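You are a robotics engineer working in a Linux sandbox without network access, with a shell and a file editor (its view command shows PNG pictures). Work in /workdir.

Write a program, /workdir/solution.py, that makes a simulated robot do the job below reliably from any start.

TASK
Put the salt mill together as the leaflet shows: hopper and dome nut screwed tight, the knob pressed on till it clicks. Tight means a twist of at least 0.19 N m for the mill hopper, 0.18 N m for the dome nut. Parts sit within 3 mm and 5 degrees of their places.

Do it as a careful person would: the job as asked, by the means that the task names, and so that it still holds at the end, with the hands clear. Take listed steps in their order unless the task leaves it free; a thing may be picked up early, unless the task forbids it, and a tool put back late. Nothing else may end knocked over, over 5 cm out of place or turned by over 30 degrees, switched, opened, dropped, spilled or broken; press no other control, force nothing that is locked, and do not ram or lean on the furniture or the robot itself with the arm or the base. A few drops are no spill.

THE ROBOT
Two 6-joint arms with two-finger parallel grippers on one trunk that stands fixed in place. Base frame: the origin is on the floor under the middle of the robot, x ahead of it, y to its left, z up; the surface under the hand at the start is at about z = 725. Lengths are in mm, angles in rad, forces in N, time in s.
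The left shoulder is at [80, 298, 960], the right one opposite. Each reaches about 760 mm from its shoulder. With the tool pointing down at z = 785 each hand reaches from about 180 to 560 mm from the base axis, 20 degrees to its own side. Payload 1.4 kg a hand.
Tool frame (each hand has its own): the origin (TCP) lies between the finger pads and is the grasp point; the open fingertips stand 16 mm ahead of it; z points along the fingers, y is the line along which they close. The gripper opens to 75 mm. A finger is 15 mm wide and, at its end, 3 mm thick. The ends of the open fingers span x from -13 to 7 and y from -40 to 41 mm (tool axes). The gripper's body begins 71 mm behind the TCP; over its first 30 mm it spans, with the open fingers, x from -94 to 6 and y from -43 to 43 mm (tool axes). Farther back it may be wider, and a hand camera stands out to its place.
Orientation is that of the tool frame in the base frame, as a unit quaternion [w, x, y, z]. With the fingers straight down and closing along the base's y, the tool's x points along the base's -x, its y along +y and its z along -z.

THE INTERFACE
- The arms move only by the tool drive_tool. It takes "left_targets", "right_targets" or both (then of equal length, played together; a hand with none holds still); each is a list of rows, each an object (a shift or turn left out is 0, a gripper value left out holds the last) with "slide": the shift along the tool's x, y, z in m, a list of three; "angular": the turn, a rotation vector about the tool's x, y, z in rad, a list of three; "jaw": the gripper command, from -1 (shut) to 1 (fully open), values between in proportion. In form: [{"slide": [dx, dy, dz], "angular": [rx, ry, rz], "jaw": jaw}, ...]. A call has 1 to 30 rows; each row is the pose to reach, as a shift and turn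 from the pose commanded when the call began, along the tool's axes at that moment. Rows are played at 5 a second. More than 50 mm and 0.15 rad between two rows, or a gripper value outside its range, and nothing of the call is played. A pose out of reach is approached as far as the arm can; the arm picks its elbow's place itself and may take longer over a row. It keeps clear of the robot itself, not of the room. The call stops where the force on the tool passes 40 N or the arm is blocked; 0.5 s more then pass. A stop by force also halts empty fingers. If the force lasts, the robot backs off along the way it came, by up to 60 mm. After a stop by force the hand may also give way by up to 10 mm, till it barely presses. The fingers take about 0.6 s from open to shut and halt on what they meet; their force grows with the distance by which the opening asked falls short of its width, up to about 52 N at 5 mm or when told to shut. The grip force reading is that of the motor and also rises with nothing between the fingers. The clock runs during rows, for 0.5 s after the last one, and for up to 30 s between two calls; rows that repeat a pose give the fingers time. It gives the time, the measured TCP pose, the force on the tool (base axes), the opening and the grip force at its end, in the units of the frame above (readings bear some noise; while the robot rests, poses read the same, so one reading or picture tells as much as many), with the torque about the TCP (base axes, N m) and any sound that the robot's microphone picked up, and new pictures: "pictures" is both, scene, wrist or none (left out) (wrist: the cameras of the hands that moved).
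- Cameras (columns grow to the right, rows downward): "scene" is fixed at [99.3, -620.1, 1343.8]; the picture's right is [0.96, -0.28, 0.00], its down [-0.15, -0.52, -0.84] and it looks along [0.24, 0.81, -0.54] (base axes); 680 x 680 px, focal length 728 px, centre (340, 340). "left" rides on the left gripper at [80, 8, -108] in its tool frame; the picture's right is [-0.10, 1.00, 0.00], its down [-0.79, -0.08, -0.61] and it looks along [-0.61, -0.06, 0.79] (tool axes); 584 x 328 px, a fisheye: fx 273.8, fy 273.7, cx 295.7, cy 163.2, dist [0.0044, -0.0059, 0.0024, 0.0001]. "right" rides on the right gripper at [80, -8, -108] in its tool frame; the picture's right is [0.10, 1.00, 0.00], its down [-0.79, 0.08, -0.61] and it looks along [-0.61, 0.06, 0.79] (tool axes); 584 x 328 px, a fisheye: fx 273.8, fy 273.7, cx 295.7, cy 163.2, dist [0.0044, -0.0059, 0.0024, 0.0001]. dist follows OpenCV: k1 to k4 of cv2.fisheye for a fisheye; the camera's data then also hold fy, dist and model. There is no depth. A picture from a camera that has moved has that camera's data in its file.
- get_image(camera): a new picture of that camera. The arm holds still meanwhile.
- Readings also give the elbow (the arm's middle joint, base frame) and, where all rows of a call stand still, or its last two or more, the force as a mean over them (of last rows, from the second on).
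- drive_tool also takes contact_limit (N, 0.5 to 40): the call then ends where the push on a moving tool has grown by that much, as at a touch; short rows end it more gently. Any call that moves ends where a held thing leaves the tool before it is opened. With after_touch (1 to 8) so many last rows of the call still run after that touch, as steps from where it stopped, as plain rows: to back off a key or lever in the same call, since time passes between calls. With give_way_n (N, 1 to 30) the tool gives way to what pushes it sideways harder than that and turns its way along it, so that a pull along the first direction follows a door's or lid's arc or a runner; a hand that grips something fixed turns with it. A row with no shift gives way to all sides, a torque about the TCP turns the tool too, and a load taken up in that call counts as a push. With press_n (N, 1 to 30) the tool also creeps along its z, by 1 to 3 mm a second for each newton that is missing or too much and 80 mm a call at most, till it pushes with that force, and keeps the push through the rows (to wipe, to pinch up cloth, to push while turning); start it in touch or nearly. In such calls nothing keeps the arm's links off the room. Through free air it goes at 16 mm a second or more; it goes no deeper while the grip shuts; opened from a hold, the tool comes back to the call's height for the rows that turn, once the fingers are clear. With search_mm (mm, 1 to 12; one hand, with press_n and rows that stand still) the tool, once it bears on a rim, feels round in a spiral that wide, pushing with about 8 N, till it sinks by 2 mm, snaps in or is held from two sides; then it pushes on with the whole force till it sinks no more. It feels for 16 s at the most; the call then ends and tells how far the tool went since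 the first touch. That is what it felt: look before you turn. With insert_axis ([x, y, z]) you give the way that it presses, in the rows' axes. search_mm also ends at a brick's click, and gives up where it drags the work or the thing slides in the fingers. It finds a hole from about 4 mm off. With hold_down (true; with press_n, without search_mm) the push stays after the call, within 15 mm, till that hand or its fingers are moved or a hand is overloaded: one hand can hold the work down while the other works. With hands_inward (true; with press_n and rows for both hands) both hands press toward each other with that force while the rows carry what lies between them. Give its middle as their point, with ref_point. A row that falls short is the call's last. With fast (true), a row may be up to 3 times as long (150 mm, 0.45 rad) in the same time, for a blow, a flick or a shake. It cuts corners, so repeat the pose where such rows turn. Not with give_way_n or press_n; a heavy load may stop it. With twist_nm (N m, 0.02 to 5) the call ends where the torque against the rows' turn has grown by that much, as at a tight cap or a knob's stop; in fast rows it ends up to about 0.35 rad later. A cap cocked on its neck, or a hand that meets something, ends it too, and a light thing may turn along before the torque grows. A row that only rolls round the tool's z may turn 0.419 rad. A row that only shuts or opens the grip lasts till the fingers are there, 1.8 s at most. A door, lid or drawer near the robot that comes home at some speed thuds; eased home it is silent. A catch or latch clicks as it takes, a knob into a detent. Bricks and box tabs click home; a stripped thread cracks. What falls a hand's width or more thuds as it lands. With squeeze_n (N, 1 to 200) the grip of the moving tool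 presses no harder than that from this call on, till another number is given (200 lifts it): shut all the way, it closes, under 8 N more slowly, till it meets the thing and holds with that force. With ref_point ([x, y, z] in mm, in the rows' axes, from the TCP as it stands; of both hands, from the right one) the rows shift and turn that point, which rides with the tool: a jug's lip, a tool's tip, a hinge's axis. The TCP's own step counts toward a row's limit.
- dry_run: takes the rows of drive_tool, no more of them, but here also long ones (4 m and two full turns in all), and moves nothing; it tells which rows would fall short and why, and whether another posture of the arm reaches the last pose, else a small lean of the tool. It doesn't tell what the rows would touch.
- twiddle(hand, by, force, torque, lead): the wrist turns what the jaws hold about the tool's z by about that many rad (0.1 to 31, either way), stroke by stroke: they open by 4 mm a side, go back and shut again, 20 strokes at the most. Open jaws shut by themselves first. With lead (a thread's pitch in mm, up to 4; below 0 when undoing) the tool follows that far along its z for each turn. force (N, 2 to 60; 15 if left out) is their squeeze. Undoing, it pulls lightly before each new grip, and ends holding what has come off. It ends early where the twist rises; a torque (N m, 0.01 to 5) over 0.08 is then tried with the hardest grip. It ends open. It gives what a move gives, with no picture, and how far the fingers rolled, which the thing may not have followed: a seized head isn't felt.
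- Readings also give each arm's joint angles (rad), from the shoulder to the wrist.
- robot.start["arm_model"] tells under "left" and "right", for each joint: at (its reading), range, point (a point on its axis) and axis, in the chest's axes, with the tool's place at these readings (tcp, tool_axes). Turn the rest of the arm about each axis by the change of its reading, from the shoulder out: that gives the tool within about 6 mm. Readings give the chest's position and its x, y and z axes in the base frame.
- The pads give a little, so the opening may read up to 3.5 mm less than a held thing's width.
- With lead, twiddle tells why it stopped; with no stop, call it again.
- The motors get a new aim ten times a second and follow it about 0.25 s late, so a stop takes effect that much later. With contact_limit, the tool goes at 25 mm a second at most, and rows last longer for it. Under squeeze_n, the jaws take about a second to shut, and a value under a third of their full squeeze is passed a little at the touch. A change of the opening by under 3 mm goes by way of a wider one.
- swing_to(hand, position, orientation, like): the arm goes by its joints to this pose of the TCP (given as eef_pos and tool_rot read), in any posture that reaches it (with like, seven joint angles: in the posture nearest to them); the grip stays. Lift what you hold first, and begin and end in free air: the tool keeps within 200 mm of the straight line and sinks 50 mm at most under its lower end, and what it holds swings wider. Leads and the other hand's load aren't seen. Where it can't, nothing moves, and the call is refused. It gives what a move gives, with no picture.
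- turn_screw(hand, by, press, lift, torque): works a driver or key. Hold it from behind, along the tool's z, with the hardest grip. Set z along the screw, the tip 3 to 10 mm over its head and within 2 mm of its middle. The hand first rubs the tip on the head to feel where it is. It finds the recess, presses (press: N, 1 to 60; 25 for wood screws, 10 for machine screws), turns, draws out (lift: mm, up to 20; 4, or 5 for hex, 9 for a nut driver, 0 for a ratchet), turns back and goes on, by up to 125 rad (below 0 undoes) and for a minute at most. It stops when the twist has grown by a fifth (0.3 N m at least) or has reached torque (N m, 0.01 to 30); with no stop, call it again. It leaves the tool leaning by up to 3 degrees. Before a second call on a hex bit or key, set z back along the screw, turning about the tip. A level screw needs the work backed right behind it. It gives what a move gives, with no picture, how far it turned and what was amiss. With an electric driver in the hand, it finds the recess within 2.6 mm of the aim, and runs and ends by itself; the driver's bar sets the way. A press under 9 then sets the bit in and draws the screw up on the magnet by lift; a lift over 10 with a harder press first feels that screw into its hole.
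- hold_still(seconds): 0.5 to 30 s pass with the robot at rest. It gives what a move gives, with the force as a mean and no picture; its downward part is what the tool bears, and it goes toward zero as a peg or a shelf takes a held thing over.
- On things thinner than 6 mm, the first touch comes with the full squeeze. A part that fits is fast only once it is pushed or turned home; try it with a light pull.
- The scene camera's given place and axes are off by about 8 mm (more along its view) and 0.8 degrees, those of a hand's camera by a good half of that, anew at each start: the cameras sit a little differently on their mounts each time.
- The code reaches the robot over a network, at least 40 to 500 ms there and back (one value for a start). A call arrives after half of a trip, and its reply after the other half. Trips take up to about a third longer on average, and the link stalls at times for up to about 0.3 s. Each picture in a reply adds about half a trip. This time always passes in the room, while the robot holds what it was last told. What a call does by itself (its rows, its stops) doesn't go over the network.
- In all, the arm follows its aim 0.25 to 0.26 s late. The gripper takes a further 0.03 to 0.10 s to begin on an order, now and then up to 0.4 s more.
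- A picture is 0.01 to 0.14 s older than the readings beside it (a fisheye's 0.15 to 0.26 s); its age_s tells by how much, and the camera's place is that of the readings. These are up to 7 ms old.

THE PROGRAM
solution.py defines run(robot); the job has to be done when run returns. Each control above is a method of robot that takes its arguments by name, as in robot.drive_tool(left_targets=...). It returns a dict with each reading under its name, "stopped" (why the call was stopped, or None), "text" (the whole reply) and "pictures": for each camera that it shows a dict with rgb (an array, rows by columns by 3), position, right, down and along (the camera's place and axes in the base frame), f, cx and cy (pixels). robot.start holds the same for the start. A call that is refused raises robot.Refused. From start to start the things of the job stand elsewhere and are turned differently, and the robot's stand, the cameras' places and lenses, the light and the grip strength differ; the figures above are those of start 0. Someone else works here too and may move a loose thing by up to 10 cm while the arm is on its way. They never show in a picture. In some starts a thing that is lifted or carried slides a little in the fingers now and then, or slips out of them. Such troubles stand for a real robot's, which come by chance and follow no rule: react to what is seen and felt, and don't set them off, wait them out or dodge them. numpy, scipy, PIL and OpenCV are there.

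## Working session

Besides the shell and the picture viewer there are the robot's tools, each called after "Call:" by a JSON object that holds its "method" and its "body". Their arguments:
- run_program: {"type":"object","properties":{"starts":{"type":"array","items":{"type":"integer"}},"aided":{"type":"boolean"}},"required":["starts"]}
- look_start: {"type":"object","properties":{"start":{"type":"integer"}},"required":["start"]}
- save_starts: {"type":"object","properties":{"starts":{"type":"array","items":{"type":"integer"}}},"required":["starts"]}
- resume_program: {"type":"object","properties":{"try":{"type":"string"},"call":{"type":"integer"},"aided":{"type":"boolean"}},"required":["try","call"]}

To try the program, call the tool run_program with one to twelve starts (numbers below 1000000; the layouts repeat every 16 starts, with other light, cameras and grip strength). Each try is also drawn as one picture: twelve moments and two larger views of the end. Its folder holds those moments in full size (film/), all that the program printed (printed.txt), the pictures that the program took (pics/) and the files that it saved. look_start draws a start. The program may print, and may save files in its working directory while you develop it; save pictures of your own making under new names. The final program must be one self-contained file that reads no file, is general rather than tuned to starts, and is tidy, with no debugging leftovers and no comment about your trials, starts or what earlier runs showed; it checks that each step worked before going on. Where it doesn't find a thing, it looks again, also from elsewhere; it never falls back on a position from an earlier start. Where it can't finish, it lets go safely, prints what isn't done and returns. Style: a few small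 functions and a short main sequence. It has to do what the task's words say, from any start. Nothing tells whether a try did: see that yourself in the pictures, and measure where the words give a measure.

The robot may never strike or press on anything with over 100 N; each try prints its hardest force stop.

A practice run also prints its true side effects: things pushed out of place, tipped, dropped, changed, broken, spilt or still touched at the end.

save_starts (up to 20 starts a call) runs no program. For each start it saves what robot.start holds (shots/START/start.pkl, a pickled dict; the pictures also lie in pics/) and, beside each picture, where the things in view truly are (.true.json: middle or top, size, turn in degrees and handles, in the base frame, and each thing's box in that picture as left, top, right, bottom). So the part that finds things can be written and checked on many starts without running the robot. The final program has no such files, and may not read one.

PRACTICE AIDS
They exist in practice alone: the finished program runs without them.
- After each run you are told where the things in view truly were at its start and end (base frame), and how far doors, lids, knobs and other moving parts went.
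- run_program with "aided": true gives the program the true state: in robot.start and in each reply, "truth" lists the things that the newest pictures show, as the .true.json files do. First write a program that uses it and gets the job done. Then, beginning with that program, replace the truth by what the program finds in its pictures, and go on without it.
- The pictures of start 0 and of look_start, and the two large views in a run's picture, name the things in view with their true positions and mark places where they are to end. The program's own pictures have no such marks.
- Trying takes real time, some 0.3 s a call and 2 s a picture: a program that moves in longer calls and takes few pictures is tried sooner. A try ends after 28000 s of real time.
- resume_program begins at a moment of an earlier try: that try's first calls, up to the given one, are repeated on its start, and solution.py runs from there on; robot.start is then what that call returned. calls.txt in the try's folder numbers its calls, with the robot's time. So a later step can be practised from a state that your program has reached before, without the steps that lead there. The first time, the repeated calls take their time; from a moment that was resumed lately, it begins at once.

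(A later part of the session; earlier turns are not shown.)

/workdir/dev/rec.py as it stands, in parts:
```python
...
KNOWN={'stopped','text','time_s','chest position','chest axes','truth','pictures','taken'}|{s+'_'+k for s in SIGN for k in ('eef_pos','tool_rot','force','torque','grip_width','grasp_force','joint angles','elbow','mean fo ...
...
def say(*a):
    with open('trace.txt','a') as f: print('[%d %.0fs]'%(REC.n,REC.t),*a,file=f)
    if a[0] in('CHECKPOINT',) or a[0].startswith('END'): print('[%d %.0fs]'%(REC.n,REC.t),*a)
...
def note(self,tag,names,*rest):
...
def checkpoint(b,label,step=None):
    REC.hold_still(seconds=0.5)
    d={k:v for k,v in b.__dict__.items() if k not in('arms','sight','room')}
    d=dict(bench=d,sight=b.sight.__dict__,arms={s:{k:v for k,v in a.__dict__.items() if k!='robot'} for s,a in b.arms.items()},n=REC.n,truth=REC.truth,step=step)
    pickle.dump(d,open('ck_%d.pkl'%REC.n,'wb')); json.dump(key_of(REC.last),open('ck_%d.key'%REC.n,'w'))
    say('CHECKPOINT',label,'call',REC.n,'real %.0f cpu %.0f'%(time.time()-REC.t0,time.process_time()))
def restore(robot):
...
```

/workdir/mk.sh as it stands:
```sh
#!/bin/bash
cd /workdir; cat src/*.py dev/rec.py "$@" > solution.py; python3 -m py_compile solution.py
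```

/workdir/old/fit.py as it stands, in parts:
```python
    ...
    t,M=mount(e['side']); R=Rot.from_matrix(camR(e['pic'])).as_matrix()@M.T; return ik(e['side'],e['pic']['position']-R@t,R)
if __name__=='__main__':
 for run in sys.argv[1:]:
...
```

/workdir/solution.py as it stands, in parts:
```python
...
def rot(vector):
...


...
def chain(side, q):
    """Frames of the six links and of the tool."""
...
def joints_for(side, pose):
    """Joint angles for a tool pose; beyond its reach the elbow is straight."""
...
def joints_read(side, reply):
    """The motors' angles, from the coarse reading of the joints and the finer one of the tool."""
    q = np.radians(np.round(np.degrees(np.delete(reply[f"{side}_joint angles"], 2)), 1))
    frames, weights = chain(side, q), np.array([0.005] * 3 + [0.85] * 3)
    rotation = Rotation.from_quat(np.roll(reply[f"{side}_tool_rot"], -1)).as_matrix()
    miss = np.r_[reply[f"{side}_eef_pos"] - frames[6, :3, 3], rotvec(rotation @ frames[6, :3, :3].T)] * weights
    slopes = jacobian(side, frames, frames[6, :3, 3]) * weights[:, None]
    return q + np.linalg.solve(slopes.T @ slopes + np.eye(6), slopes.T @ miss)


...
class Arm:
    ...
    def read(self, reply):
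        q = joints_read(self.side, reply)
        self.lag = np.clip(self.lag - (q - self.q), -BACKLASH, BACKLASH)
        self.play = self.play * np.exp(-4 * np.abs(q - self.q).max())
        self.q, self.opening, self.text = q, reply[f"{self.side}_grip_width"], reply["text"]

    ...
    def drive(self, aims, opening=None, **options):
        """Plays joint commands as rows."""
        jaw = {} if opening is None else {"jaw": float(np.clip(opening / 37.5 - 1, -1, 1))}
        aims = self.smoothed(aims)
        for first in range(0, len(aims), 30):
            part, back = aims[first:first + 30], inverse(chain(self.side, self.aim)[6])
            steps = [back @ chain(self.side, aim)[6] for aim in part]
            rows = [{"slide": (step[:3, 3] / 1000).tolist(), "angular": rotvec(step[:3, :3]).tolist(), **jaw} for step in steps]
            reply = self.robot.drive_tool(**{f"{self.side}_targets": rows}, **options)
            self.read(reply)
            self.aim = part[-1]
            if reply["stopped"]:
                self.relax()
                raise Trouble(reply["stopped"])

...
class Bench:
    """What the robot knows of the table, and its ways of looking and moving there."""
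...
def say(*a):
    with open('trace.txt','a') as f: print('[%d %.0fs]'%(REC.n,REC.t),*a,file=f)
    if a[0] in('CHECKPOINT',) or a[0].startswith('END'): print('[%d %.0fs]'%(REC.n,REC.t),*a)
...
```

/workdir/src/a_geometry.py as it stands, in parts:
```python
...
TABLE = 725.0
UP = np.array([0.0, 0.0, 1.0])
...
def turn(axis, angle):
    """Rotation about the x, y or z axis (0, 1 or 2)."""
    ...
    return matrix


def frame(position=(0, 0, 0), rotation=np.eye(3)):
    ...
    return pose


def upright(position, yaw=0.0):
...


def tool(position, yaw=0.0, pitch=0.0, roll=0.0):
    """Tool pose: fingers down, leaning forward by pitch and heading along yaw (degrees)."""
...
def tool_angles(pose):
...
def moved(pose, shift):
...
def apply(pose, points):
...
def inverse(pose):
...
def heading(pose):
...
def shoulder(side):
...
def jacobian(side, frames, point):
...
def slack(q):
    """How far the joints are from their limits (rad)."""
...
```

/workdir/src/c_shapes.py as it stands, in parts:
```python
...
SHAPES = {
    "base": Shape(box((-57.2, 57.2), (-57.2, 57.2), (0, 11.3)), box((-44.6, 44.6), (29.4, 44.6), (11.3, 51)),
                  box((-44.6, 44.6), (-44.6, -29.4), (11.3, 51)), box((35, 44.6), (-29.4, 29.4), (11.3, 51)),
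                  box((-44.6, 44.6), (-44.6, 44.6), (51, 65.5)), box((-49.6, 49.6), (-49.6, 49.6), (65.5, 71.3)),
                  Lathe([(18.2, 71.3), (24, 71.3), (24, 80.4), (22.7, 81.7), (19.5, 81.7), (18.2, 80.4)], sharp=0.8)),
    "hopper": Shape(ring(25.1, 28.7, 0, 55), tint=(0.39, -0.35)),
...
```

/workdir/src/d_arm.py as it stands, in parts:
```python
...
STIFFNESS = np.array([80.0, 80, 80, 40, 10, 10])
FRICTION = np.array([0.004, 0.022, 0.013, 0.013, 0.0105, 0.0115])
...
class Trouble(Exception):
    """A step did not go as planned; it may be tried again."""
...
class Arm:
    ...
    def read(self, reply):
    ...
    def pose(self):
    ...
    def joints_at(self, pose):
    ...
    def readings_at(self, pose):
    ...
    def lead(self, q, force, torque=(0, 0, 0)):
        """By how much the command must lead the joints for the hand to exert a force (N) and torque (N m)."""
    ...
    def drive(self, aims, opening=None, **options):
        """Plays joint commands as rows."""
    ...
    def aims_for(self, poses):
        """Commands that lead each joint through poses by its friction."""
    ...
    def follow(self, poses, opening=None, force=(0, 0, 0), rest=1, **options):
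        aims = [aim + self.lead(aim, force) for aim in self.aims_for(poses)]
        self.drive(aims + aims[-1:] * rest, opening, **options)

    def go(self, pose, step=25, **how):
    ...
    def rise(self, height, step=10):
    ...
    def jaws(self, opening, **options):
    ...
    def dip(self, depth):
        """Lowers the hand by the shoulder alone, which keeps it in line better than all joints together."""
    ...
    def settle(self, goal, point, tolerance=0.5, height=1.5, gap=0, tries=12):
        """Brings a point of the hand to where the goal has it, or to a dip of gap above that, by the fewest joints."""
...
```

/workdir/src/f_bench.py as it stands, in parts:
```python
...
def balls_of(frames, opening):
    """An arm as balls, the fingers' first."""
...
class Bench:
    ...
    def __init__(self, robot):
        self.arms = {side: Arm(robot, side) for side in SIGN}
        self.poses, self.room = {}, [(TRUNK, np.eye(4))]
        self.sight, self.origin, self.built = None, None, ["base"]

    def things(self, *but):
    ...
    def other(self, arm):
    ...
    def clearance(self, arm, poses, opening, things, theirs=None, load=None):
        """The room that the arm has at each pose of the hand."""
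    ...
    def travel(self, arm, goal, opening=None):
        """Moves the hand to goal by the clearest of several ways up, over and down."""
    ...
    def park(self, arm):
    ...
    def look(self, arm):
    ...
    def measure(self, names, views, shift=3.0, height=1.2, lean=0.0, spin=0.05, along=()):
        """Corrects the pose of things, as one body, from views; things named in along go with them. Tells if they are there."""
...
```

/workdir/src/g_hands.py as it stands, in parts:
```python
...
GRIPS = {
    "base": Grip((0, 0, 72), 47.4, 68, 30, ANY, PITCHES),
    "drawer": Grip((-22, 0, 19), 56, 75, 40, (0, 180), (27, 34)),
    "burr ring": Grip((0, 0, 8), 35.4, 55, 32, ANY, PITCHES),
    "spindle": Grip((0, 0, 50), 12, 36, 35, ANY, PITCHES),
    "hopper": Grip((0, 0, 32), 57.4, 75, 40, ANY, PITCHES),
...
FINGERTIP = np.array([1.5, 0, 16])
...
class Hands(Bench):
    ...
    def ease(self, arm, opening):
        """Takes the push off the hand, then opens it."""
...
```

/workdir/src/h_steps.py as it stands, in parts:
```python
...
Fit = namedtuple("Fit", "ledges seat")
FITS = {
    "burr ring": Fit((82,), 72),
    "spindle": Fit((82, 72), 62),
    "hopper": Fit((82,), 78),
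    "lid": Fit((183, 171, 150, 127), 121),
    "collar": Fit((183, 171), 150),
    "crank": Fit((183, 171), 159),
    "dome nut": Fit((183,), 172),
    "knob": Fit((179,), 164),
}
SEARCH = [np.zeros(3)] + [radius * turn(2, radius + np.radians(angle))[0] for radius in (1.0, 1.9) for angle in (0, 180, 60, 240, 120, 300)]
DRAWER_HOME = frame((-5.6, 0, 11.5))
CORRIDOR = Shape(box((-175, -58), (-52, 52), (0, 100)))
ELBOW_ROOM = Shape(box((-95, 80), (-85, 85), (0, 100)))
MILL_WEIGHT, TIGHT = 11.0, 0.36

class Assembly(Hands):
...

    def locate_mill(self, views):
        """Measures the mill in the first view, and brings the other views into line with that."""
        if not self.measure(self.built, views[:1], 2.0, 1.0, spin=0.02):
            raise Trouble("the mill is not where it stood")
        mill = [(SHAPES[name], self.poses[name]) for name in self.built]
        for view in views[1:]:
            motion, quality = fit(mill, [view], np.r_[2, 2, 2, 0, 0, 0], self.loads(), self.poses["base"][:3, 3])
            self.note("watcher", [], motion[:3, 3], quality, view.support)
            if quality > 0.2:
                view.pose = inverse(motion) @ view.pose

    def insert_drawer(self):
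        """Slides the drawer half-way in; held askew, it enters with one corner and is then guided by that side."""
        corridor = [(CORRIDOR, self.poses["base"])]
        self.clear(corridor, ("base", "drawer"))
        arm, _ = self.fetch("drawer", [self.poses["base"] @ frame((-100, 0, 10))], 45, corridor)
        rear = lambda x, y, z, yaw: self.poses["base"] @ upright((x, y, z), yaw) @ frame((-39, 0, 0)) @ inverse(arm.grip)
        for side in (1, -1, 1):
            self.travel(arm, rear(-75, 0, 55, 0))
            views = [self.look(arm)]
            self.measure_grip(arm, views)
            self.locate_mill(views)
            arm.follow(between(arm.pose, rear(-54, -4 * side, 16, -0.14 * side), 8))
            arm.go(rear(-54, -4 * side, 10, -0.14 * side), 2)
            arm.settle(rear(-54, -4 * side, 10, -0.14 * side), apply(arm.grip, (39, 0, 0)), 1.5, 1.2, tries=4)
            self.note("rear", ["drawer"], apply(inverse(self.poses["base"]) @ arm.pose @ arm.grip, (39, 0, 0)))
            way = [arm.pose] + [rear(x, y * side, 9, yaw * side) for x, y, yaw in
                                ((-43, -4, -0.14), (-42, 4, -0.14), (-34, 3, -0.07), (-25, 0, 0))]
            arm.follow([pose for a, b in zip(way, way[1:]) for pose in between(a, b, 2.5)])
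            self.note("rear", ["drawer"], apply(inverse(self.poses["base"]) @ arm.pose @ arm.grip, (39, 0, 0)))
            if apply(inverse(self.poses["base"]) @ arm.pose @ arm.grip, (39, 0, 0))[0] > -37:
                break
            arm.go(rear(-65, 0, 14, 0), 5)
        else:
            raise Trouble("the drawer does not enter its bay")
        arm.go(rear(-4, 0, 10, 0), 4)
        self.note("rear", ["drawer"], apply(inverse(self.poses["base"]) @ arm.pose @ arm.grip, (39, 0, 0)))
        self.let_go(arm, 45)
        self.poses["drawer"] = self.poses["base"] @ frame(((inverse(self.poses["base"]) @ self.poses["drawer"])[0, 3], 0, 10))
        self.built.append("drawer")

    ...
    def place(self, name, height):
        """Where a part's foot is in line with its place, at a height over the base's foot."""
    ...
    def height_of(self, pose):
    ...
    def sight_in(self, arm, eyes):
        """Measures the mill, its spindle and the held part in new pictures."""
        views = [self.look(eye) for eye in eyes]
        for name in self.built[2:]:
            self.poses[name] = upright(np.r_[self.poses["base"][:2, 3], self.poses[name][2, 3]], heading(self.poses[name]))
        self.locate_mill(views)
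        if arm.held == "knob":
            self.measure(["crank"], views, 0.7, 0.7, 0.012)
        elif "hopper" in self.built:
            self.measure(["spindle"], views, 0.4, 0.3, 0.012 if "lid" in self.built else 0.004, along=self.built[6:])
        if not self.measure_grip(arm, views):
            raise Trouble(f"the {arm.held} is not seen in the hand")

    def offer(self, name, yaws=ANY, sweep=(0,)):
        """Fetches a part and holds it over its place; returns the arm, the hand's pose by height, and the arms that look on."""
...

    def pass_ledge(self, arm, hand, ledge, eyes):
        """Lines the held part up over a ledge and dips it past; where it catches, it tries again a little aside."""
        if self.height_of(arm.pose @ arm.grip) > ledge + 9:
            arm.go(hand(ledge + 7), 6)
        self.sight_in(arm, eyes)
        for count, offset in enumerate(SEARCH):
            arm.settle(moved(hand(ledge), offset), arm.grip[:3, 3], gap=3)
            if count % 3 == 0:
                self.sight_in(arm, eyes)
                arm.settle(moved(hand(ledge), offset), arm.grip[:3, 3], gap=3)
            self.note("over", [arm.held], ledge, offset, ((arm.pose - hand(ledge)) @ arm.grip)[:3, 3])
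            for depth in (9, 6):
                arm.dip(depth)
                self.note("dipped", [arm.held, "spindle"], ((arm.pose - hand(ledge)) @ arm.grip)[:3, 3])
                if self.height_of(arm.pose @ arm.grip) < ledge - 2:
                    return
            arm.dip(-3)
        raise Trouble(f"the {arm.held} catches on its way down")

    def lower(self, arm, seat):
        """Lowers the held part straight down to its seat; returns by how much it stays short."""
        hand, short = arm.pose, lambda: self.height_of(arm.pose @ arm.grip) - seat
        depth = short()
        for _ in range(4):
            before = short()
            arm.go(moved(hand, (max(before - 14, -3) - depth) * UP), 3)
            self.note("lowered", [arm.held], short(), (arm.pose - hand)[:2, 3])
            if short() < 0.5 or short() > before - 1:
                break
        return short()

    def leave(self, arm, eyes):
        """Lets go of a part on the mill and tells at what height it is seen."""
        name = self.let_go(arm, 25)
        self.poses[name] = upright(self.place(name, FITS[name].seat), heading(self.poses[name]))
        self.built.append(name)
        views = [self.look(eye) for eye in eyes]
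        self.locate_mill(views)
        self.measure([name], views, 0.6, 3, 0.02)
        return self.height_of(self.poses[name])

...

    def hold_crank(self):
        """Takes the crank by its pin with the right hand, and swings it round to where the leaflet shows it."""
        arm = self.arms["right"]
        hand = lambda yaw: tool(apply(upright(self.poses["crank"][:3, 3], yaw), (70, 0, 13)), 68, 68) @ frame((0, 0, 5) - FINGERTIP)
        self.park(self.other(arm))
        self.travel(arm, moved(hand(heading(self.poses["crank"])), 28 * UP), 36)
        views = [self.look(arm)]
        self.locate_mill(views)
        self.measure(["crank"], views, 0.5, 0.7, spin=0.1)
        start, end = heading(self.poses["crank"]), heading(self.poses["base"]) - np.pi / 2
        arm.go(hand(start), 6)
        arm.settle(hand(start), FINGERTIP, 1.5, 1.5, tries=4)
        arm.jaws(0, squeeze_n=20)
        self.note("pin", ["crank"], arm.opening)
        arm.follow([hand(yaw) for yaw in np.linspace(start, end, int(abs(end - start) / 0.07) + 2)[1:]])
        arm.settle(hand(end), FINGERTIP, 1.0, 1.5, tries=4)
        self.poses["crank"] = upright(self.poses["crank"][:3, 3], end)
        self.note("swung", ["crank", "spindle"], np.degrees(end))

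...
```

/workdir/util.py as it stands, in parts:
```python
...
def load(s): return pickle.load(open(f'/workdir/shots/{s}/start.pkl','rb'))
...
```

```bash
cd /workdir && python3 - <<'E'
def sub(p,old,new):
    s=open(p).read(); assert s.count(old)==1,(p,old,s.count(old)); open(p,'w').write(s.replace(old,new))
def cut(p,a,b,new):
    s=open(p).read(); i=s.index(a); j=s.index(b,i) if b else len(s); open(p,'w').write(s[:i]+new+s[j:])
P='src/h_steps.py'
sub('src/f_bench.py','self.sight, self.origin, self.built = None, None, ["base"]','self.sight, self.origin, self.built = None, None, {"base": np.eye(4)}')
sub('src/d_arm.py','''        aims = [aim + self.lead(aim, force) for aim in self.aims_for(poses)]
        self.drive(aims + aims[-1:] * rest, opening, **options)''','''        """Moves through poses, with a push if one is given; the fingers go to the opening first."""
        aims = [aim + self.lead(aim, force) for aim in self.aims_for(poses)]
        self.drive([self.aim] * (opening is not None) + aims + aims[-1:] * rest, opening, **options)''')
cut(P,'    def locate_mill(','        for view in views[1:]:','''    def locate_mill(self, views, spin=0.015):
        """Measures the mill in the first view, and brings the other views into line with that."""
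        base = upright((*self.poses["base"][:2, 3], TABLE), heading(self.poses["base"]))
        self.poses.update({name: base @ pose for name, pose in self.built.items()})
        steady = [name for name in self.built if name not in ("crank", "knob")]
        if not self.measure(steady, views[:1], 2.0, 0.7, spin=spin, along=self.built):
            raise Trouble("the mill is not where it stood")
        mill = [(SHAPES[name], self.poses[name]) for name in steady]
''')
cut(P,'        for name in self.built[2:]:','        self.locate_mill(views)','')
sub(P,'''            self.measure(["crank"], views, 0.7, 0.7, 0.012)
''','''            self.locate_crank(views)
''')
sub(P,'along=self.built[6:])','along=list(self.built)[6:])')
sub(P,'''    def insert_drawer(self):''','''    def locate_crank(self, views):
        """Measures the crank on the mill; returns its heading from the base's."""
        self.measure([name for name in ("crank", "knob") if name in self.built], views, 0.7, 0.7, 0.012, 0.06)
        yaw = heading(inverse(self.poses["base"]) @ self.poses["crank"])
        self.built["crank"] = upright(FITS["crank"].seat * UP, yaw)
        return yaw

    def insert_drawer(self):''')
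cut(P,'    def pass_ledge(','    def lower(','''    def pass_ledge(self, arm, hand, ledge, eyes, yaws=(0,)):
        """Lines the held part up over a ledge and dips it past; where it catches, it tries again a little aside."""
        foot, yaws = lambda: arm.grip[:3, 3], np.radians(yaws)
        passed = lambda: self.height_of(arm.pose @ arm.grip) < ledge - 2.5
        if self.height_of(arm.pose @ arm.grip) > ledge + 9:
            arm.go(hand(ledge + 7), 6)
        self.sight_in(arm, eyes)
        for count, offset in enumerate(SEARCH):
            yaw, further = np.roll(yaws, -count)[[0, 1 % len(yaws)]]
            arm.settle(moved(hand(ledge, yaw), offset), foot(), gap=3)
            if count % 3 == 0:
                self.sight_in(arm, eyes)
                arm.settle(moved(hand(ledge, yaw), offset), foot(), gap=3)
            self.note("over", [arm.held], ledge, offset, ((arm.pose - hand(ledge)) @ arm.grip)[:3, 3])
            arm.dip(9)
            self.note("dipped", [arm.held, "spindle"], ((arm.pose - hand(ledge)) @ arm.grip)[:3, 3])
            if not passed():
                if further == yaw:
                    arm.dip(6)
                else:
                    arm.follow([hand(ledge - 3 - 3 * share, yaw + share * (further - yaw)) for share in np.linspace(0.1, 1, 10)])
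                self.note("again", [arm.held, "spindle"], ((arm.pose - hand(ledge)) @ arm.grip)[:3, 3])
            if passed():
                return
            arm.dip(-3)
        raise Trouble(f"the {arm.held} catches on its way down")

''')
sub(P,'SEARCH = [np.zeros(3)] + [radius * turn(2, radius + np.radians(angle))[0] for radius in (1.0, 1.9)','SEARCH = [np.zeros(3)] * 2 + [radius * turn(2, radius + np.radians(angle))[0] for radius in (0.7, 1.5)')
cut(P,'        self.poses[name] = upright(self.place(name, FITS[name].seat), heading','        views = [self.look(eye) for eye in eyes]\n        self.locate_mill(views)\n        self.measure([name]','''        self.built[name] = inverse(self.poses["base"]) @ upright(self.place(name, FITS[name].seat), heading(self.poses[name]))
''')
sub(P,'"dome nut": Fit((183,), 172)','"dome nut": Fit((183,), 177)')
cut(P,'    def hold_crank(',None,'''    def block_crank(self):
        """Puts the right hand's shut fingers in the way of the crank's pin, so that the spindle cannot turn with the nut."""
        arm = self.arms["right"]
        hand = lambda rise: self.poses["base"] @ tool((8, -58, FITS["crank"].seat + 12 + rise), 74, 79) @ frame(-FINGERTIP)
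        self.park(self.other(arm))
        self.travel(arm, moved(hand(25), (-8, -30, 0)), 0)
        self.locate_mill([self.look(arm)])
        arm.go(moved(hand(0), (-8, -30, 0)), 8)
        arm.go(hand(0), 5)
        arm.settle(hand(0), FINGERTIP, 1.5, 1.2, tries=4)
        return arm

    def strokes(self, name, arms, theirs):
        """An arm, its poses round a part on the mill's axis by heading, and the headings that a stroke can span."""
        options, offsets = [], np.arange(-70, 71, 5)
        for arm, pitch in product(arms, (15, 20, 25, 30)):
            hand = lambda yaw, rise=0, pitch=pitch: (tool(apply(self.poses["base"], (THREADS[name].height + rise) * UP), yaw, pitch)
                                                     @ frame(-FINGERTIP))
            ahead = np.degrees(np.arctan2(*(self.poses["base"][:3, 3] - shoulder(arm.side))[1::-1]))
            poses = [hand(ahead + offset) for offset in offsets]
            free = self.clearance(arm, poses, GRIPS[name].width + 16, self.things(name, "crank", "spindle"), theirs) > 0
            free &= [slack(arm.joints_at(pose)) > 0.05 for pose in poses]
            span = [np.abs(offsets)[~free & (sign * offsets >= 0)].min(initial=75) - 5 for sign in (-1, 1)]
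            options.append((sum(span) - 2 * pitch - 99 * (min(span) < 10), arm, hand, ahead + span[1], ahead, ahead - span[0]))
        return max(options, key=lambda option: option[0])[1:]

    def tighten(self, arm, hand, yaw, torque=TIGHT):
        """Turns on in small steps with the hardest grip; tells if the wrist's springs have shown the torque."""
        arm.settle(hand(yaw), FINGERTIP, 1.2, 1.5, tries=4)
        arm.jaws(0, squeeze_n=200)
        arm.go(hand(yaw - 2), 2)
        idle = 0
        while idle < 6 and tool_angles(arm.pose)[0] > yaw - 30:
            frames = arm.frames(arm.joints)
            share = np.linalg.solve(jacobian(arm.side, frames, apply(frames[6], FINGERTIP)), -np.eye(6)[5])
            twist = (share * STIFFNESS * (arm.aim - arm.q - np.sign(share) * FRICTION))[4:].sum()
            self.note("torque", ["dome nut", "crank"], twist, tool_angles(arm.pose)[0], (arm.aim - arm.q) * 1000)
            if twist > torque:
                return True
            idle += twist < 0.1
            arm.drive([arm.aim + share * np.clip((torque + 0.08 - twist) / STIFFNESS[5], 0.012, 0.04)] * 2)
        return False

    def screw(self, name, helper=None):
        """Runs a part down its thread with light strokes, then tightens it."""
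        thread, opening = THREADS[name], GRIPS[name].width + 16
        arms = [arm for arm in self.arms.values() if arm is not helper]
        arm, hand, first, ahead, last = self.strokes(name, arms, helper and balls_of(helper.frames(helper.joints), 0))
        self.note("strokes", [name], first, ahead, last, tool_angles(hand(0)))
        if not helper:
            self.park(self.other(arm))
        self.travel(arm, hand(first, 25), opening)
        self.locate_mill([self.look(arm)])
        arm.go(hand(first), 6)
        sweep, turns = np.linspace(first, last, int((first - last) / thread.step) + 2), 0
        while turns < 1.5 * thread.turns + 1:
            arm.settle(hand(first), FINGERTIP, 2.2, 2, tries=3)
            turns += (first - last) / 360
            try:
                arm.follow([hand(yaw, -0.5) for yaw in sweep[1:]], 0, -1.5 * UP, 0, squeeze_n=thread.squeeze, twist_nm=0.15)
                firm = turns > thread.turns + 1
            except Trouble:
                firm = True
            self.note("stroke", [name, "spindle", "crank"], turns, arm.opening, (arm.pose - hand(last))[:3, 3], (arm.aim - arm.q) * 1000)
            if firm:
                self.ease(arm, opening)
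                arm.follow([hand(yaw) for yaw in np.linspace(tool_angles(arm.pose)[0], ahead + 12, 12)])
                tight = self.tighten(arm, hand, ahead + 12)
                self.ease(arm, opening)
                if tight:
                    self.built[name] = frame(thread.seat * UP)
                    return arm.rise(30)
            arm.follow([hand(yaw) for yaw in sweep[::-1] if yaw > tool_angles(arm.pose)[0] + 2] + [hand(first)], opening, rest=0)
        raise Trouble(f"the {name} does not get tight")
''')
sub(P,'DRAWER_HOME = ','''# For each screwed part: the height at which the fingers turn it, their squeeze, a stroke's step, its turns and its final seat.
Thread = namedtuple("Thread", "height squeeze step turns seat")
THREADS = {"hopper": Thread(114, 8, 6, 2, 72), "dome nut": Thread(174, 10, 7.5, 8, 170)}
DRAWER_HOME = ''')
sub(P,'MILL_WEIGHT, TIGHT = 11.0, 0.36','MILL_WEIGHT, TIGHT = 11.0, 0.33')
sub(P,'''        self.poses["drawer"] = self.poses["base"] @ frame(((inverse(self.poses["base"]) @ self.poses["drawer"])[0, 3], 0, 10))
        self.built.append("drawer")''','''        self.built["drawer"] = frame(((inverse(self.poses["base"]) @ self.poses["drawer"])[0, 3], 0, DRAWER_HOME[2, 3]))''')
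E
cat > dev/x9.py <<'E'
def main(robot):
    b,k=restore(robot)
    if isinstance(b.built,list):
        b.poses['base']=upright(b.poses['base'][:3,3],np.radians(3.5))
        H={'base':0,'burr ring':72,'spindle':62,'hopper':72,'lid':121,'collar':150,'crank':159,'dome nut':177}
        b.built={n:(DRAWER_HOME if n=='drawer' else upright(H[n]*UP,np.radians(3)*(n=='crank'))) for n in b.built}
    if k<=12:
        helper=b.block_crank()
        say('   stop at',helper.pose[:3,3])
        b.screw('dome nut',helper)
        helper.go(moved(helper.pose,(-10,-35,0)),8)
        b.built['crank']=upright(159*UP,np.radians(-76))
        views=[b.look(a) for a in (b.arms['left'],helper)]
        b.locate_mill(views); b.locate_crank(views); b.measure(['dome nut'],views,0.6,2,0.01)
        helper.rise(40)
        checkpoint(b,'screwed',14)
    arm,hand,eyes=b.offer('knob')
    say('   arm',arm.side,tool_angles(arm.pose),[tool_angles(e.pose) for e in eyes])
    try: b.pass_ledge(arm,hand,178,eyes)
    except Trouble: checkpoint(b,'knob not on',14); return
    b.lower(arm,164)
    b.sight_in(arm,eyes)
    rest=arm.pose
    for force in range(4,33,4):
        q=arm.readings_at(moved(rest,(0,0,arm.pose[2,3]-rest[2,3]))); lead=arm.lead(q,-force*UP)
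        arm.drive([q+arm.sag+lead+np.clip(lead,-arm.friction,arm.friction)]*2)
        b.note('press',['knob','crank','base'],force,b.height_of(arm.pose@arm.grip),(arm.pose-rest)[:3,3],REC.last[arm.side+'_force'])
        extra=[l for l in arm.text.split('\n') if l.split(':')[0] not in KNOWN and 'joints allow' not in l]
        if extra: say('   TEXT',extra)
        if 'click' in arm.text: break
    arm.drive(list(np.linspace(arm.aim,arm.q+arm.sag,5)[1:]))
    b.sight_in(arm,eyes)
    checkpoint(b,'pressed',15)
    for yaw in (-6,-12):
        pivot=frame(b.poses['base'][:3,3])
        arm.go(pivot@upright((0,0,0),np.radians(-6))@inverse(pivot)@arm.pose,2)
        b.note('swung',['knob','crank','spindle','dome nut'])
    b.note('height',['knob','crank','spindle'],b.leave(arm,eyes))
    checkpoint(b,'knob',16)
E
./mk.sh dev/x9.py; sed -n '/def leave/,/def stack/p' src/h_steps.py
```

```text
    def leave(self, arm, eyes):
        """Lets go of a part on the mill and tells at what height it is seen."""
        name = self.let_go(arm, 25)
        self.built[name] = inverse(self.poses["base"]) @ upright(self.place(name, FITS[name].seat), heading(self.poses[name]))
        views = [self.look(eye) for eye in eyes]
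        self.locate_mill(views)
        self.measure([name], views, 0.6, 3, 0.02)
        return self.height_of(self.poses[name])

    def stack(self, name):
```

```bash
cd /workdir && cat > mock.py <<'E'
"runs solution.py's main from a checkpoint against an ideal arm with no vision, to catch coding errors"
import sys,json,pickle,os,numpy as np
src=open('/workdir/solution.py').read(); G={'__name__':'sol'}; exec(compile(src,'solution.py','exec'),G); globals().update({k:v for k,v in G.items() if k[0]!='_'})
ck=sys.argv[1]; D=pickle.load(open(ck+'.pkl','rb')); key=json.load(open(ck+'.key'))
os.makedirs('/tmp/mock',exist_ok=True); os.chdir('/tmp/mock'); open('trace.txt','w')
class Fake:
    Refused=RuntimeError
    def __init__(s):
        s.q={k:a['q'].copy() for k,a in D['arms'].items()}; s.aim={k:a['aim'].copy() for k,a in D['arms'].items()}; s.op={k:a['opening'] for k,a in D['arms'].items()}; s.t=key[0]; s.start=s.reply()
    def reply(s):
        r=dict(time_s=s.t,text='',stopped=None)
        for k,q in s.q.items():
            P=chain(k,q)[6]; r.update({k+'_eef_pos':P[:3,3].tolist(),k+'_tool_rot':np.roll(Rotation.from_matrix(P[:3,:3]).as_quat(),1),k+'_joint angles':np.insert(q,2,0),k+'_grip_width':s.op[k],k+'_force':[0,0,0]})
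        return r
    def drive_tool(s,**kw):
        for k in s.q:
            P=chain(k,s.aim[k])[6]
            for w in kw.get(k+'_targets',[]):
                s.aim[k]=joints_for(k,P@frame(np.array(w['slide'])*1000,rot(w['angular']))); s.q[k]=s.aim[k]-np.clip(s.aim[k]-s.q[k],-FRICTION,FRICTION); s.t+=0.2
                if 'jaw' in w: s.op[k]=(w['jaw']+1)*37.5 or WIDTH[0]
        s.t+=0.9; return s.reply()
    def swing_to(s,hand,**kw): s.aim[hand]=s.q[hand].copy(); s.t+=1; return s.reply()
    def hold_still(s,seconds): return s.reply()
WIDTH=[0]
class V: support=0
def look(self,arm): v=V(); v.side=arm.side; v.hand=v.pose=arm.pose; return v
def measure(self,names,*a,**k):
    if names[0] in GRIPS: WIDTH[0]=GRIPS[names[0]].width-1
    return True
Bench.look=look; Bench.measure=measure; Bench.measure_grip=lambda *a,**k:True; G['fit']=lambda *a,**k:(np.eye(4),0.5)
if len(sys.argv)>2: exec(sys.argv[2])
G['run'](Fake())
E
python3 mock.py runs/018_start3/ck_680 "
t=Assembly.tighten
def tt(*a): t(*a); return True
Assembly.tighten=tt"; grep -v "torque\|watcher" /tmp/mock/trace.txt | cut -c1-150 | sed 's/true(.*//' | (head -8; tail -24)
```

```text
[758 1663s] CHECKPOINT screwed call 758 real 3 cpu 4
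[782 1714s] CHECKPOINT pressed call 782 real 5 cpu 6
[788 1724s] CHECKPOINT knob call 788 real 5 cpu 6
[788 1724s] END real 5 cpu 6
[680 1366s] restored /workdir/runs/018_start3/ck_680.key 2.1
[688 1383s]    stop at [476.3 -60.8 901. ]
[688 1383s]    strokes ['dome nut'] 29.7 -35.3 -100.3 [0.0, 20.0, -0.0] 
[692 1397s]    stroke ['dome nut', 'spindle', 'crank'] 0.361 46.4 [-0.1, 0.6, -3.7] [-3.8, 21.9, -13.1, 13.1, -10.2, -11.5] 
[694 1407s]    stroke ['dome nut', 'spindle', 'crank'] 0.7 46.4 [-0.1, 0.6, -3.7] [-3.8, 21.9, -13.1, 13.1, -10.2, -11.5] 
[696 1417s]    stroke ['dome nut', 'spindle', 'crank'] 1.1 46.4 [-0.1, 0.6, -3.7] [-3.8, 21.9, -13.1, 13.1, -10.2, -11.5] 
[698 1427s]    stroke ['dome nut', 'spindle', 'crank'] 1.4 46.4 [-0.1, 0.6, -3.7] [-3.8, 21.9, -13.1, 13.1, -10.2, -11.5] 
[700 1437s]    stroke ['dome nut', 'spindle', 'crank'] 1.8 46.4 [-0.1, 0.6, -3.7] [-3.8, 21.9, -13.1, 13.1, -10.2, -11.5] 
```

Call:
{"method": "resume_program", "body": {"try": "018_start3", "call": 680, "aided": true}}

```text
start 3: the program ran to its end; ended at 2179 s after 310 calls; force stops 0; side effects: none; picture: runs/019_start3/film.png
truly, at the start (base frame, mm): mill drawer middle [377.0, 130.0, 746.0], turned -90.0 degrees; burr ring middle [521.0, 164.0, 735.0], turned -93.0 degrees; mill spindle middle [442.0, 223.0, 791.0], turned -79.0 degrees; hopper lid middle [363.0, -94.0, 737.0], turned -114.0 degrees; thrust collar middle [537.0, -201.0, 729.0], turned -24.0 degrees; mill crank middle [426.0, -209.0, 735.0], turned 19.0 degrees; mill hopper middle [354.0, 215.0, 752.0], turned 5.0 degrees; dome nut middle [304.0, 60.0, 735.0], turned -65.0 degrees; crank knob middle [326.0, -189.0, 742.0], turned -23.0 degrees; ale bottle middle [415.0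, 440.0, 828.0], turned -82.0 degrees; handle end cap middle [330.0, 395.0, 734.0], turned -90.0 degrees; ale bottle middle [415.0, 340.0, 828.0], turned -104.0 degrees; ale bottle middle [520.0, 440.0, 828.0], turned -70.0 degrees; ale bottle middle [520.0, 340.0, 828.0], turned -95.0 degrees; caddy base middle [465.0, 615.0, 736.0], turned -90.0 degrees; salt mill base middle [500.0, 5.0, 766.0], turned -90.0 degrees
truly, at the end (base frame, mm): mill drawer middle [455.0, 23.0, 758.0], turned -86.0 degrees; mill spindle middle [473.0, 24.0, 847.0], turned -151.0 degrees; hopper lid middle [474.0, 24.0, 858.0], turned -84.0 degrees; thrust collar middle [473.0, 24.0, 879.0], turned -65.0 degrees; mill crank middle [505.0, 12.0, 894.0], turned -21.0 degrees; mill hopper middle [474.0, 23.0, 825.0], turned -128.0 degrees; dome nut middle [473.0, 24.0, 906.0], turned -147.0 degrees; crank knob middle [326.0, -189.0, 742.0], turned -23.0 degrees; salt mill base middle [474.0, 23.0, 766.0], turned -86.0 degrees; leaflet middle [676.0, -2.0, 830.0], turned -92.0 degrees; spindle rest middle [440.0, 224.0, 733.0], turned -79.0 degrees; serving bowl middle [735.0, -165.0, 1105.0], turned 90.0 degrees; ale bottle middle [520.0, 340.0, 828.0], turned -95.0 degrees; ale bottle middle [415.0, 340.0, 828.0], turned -104.0 degrees; potato middle [849.0, 44.0, 1072.0], turned 113.0 degrees; ale bottle middle [520.0, 440.0, 828.0], turned -70.0 degrees
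1537, in run
    try: main(REC)
         ~~~~^^^^^
  File "solution.py", line 1549, in main
    b.screw('dome nut',helper)
    ~~~~~~~^^^^^^^^^^^^^^^^^^^
  File "solution.py", line 1476, in screw
    raise Trouble(f"the {name} does not get tight")
<run_path>.Trouble: the dome nut does not get tight

[990 2179s] END real 1820 cpu 10
```

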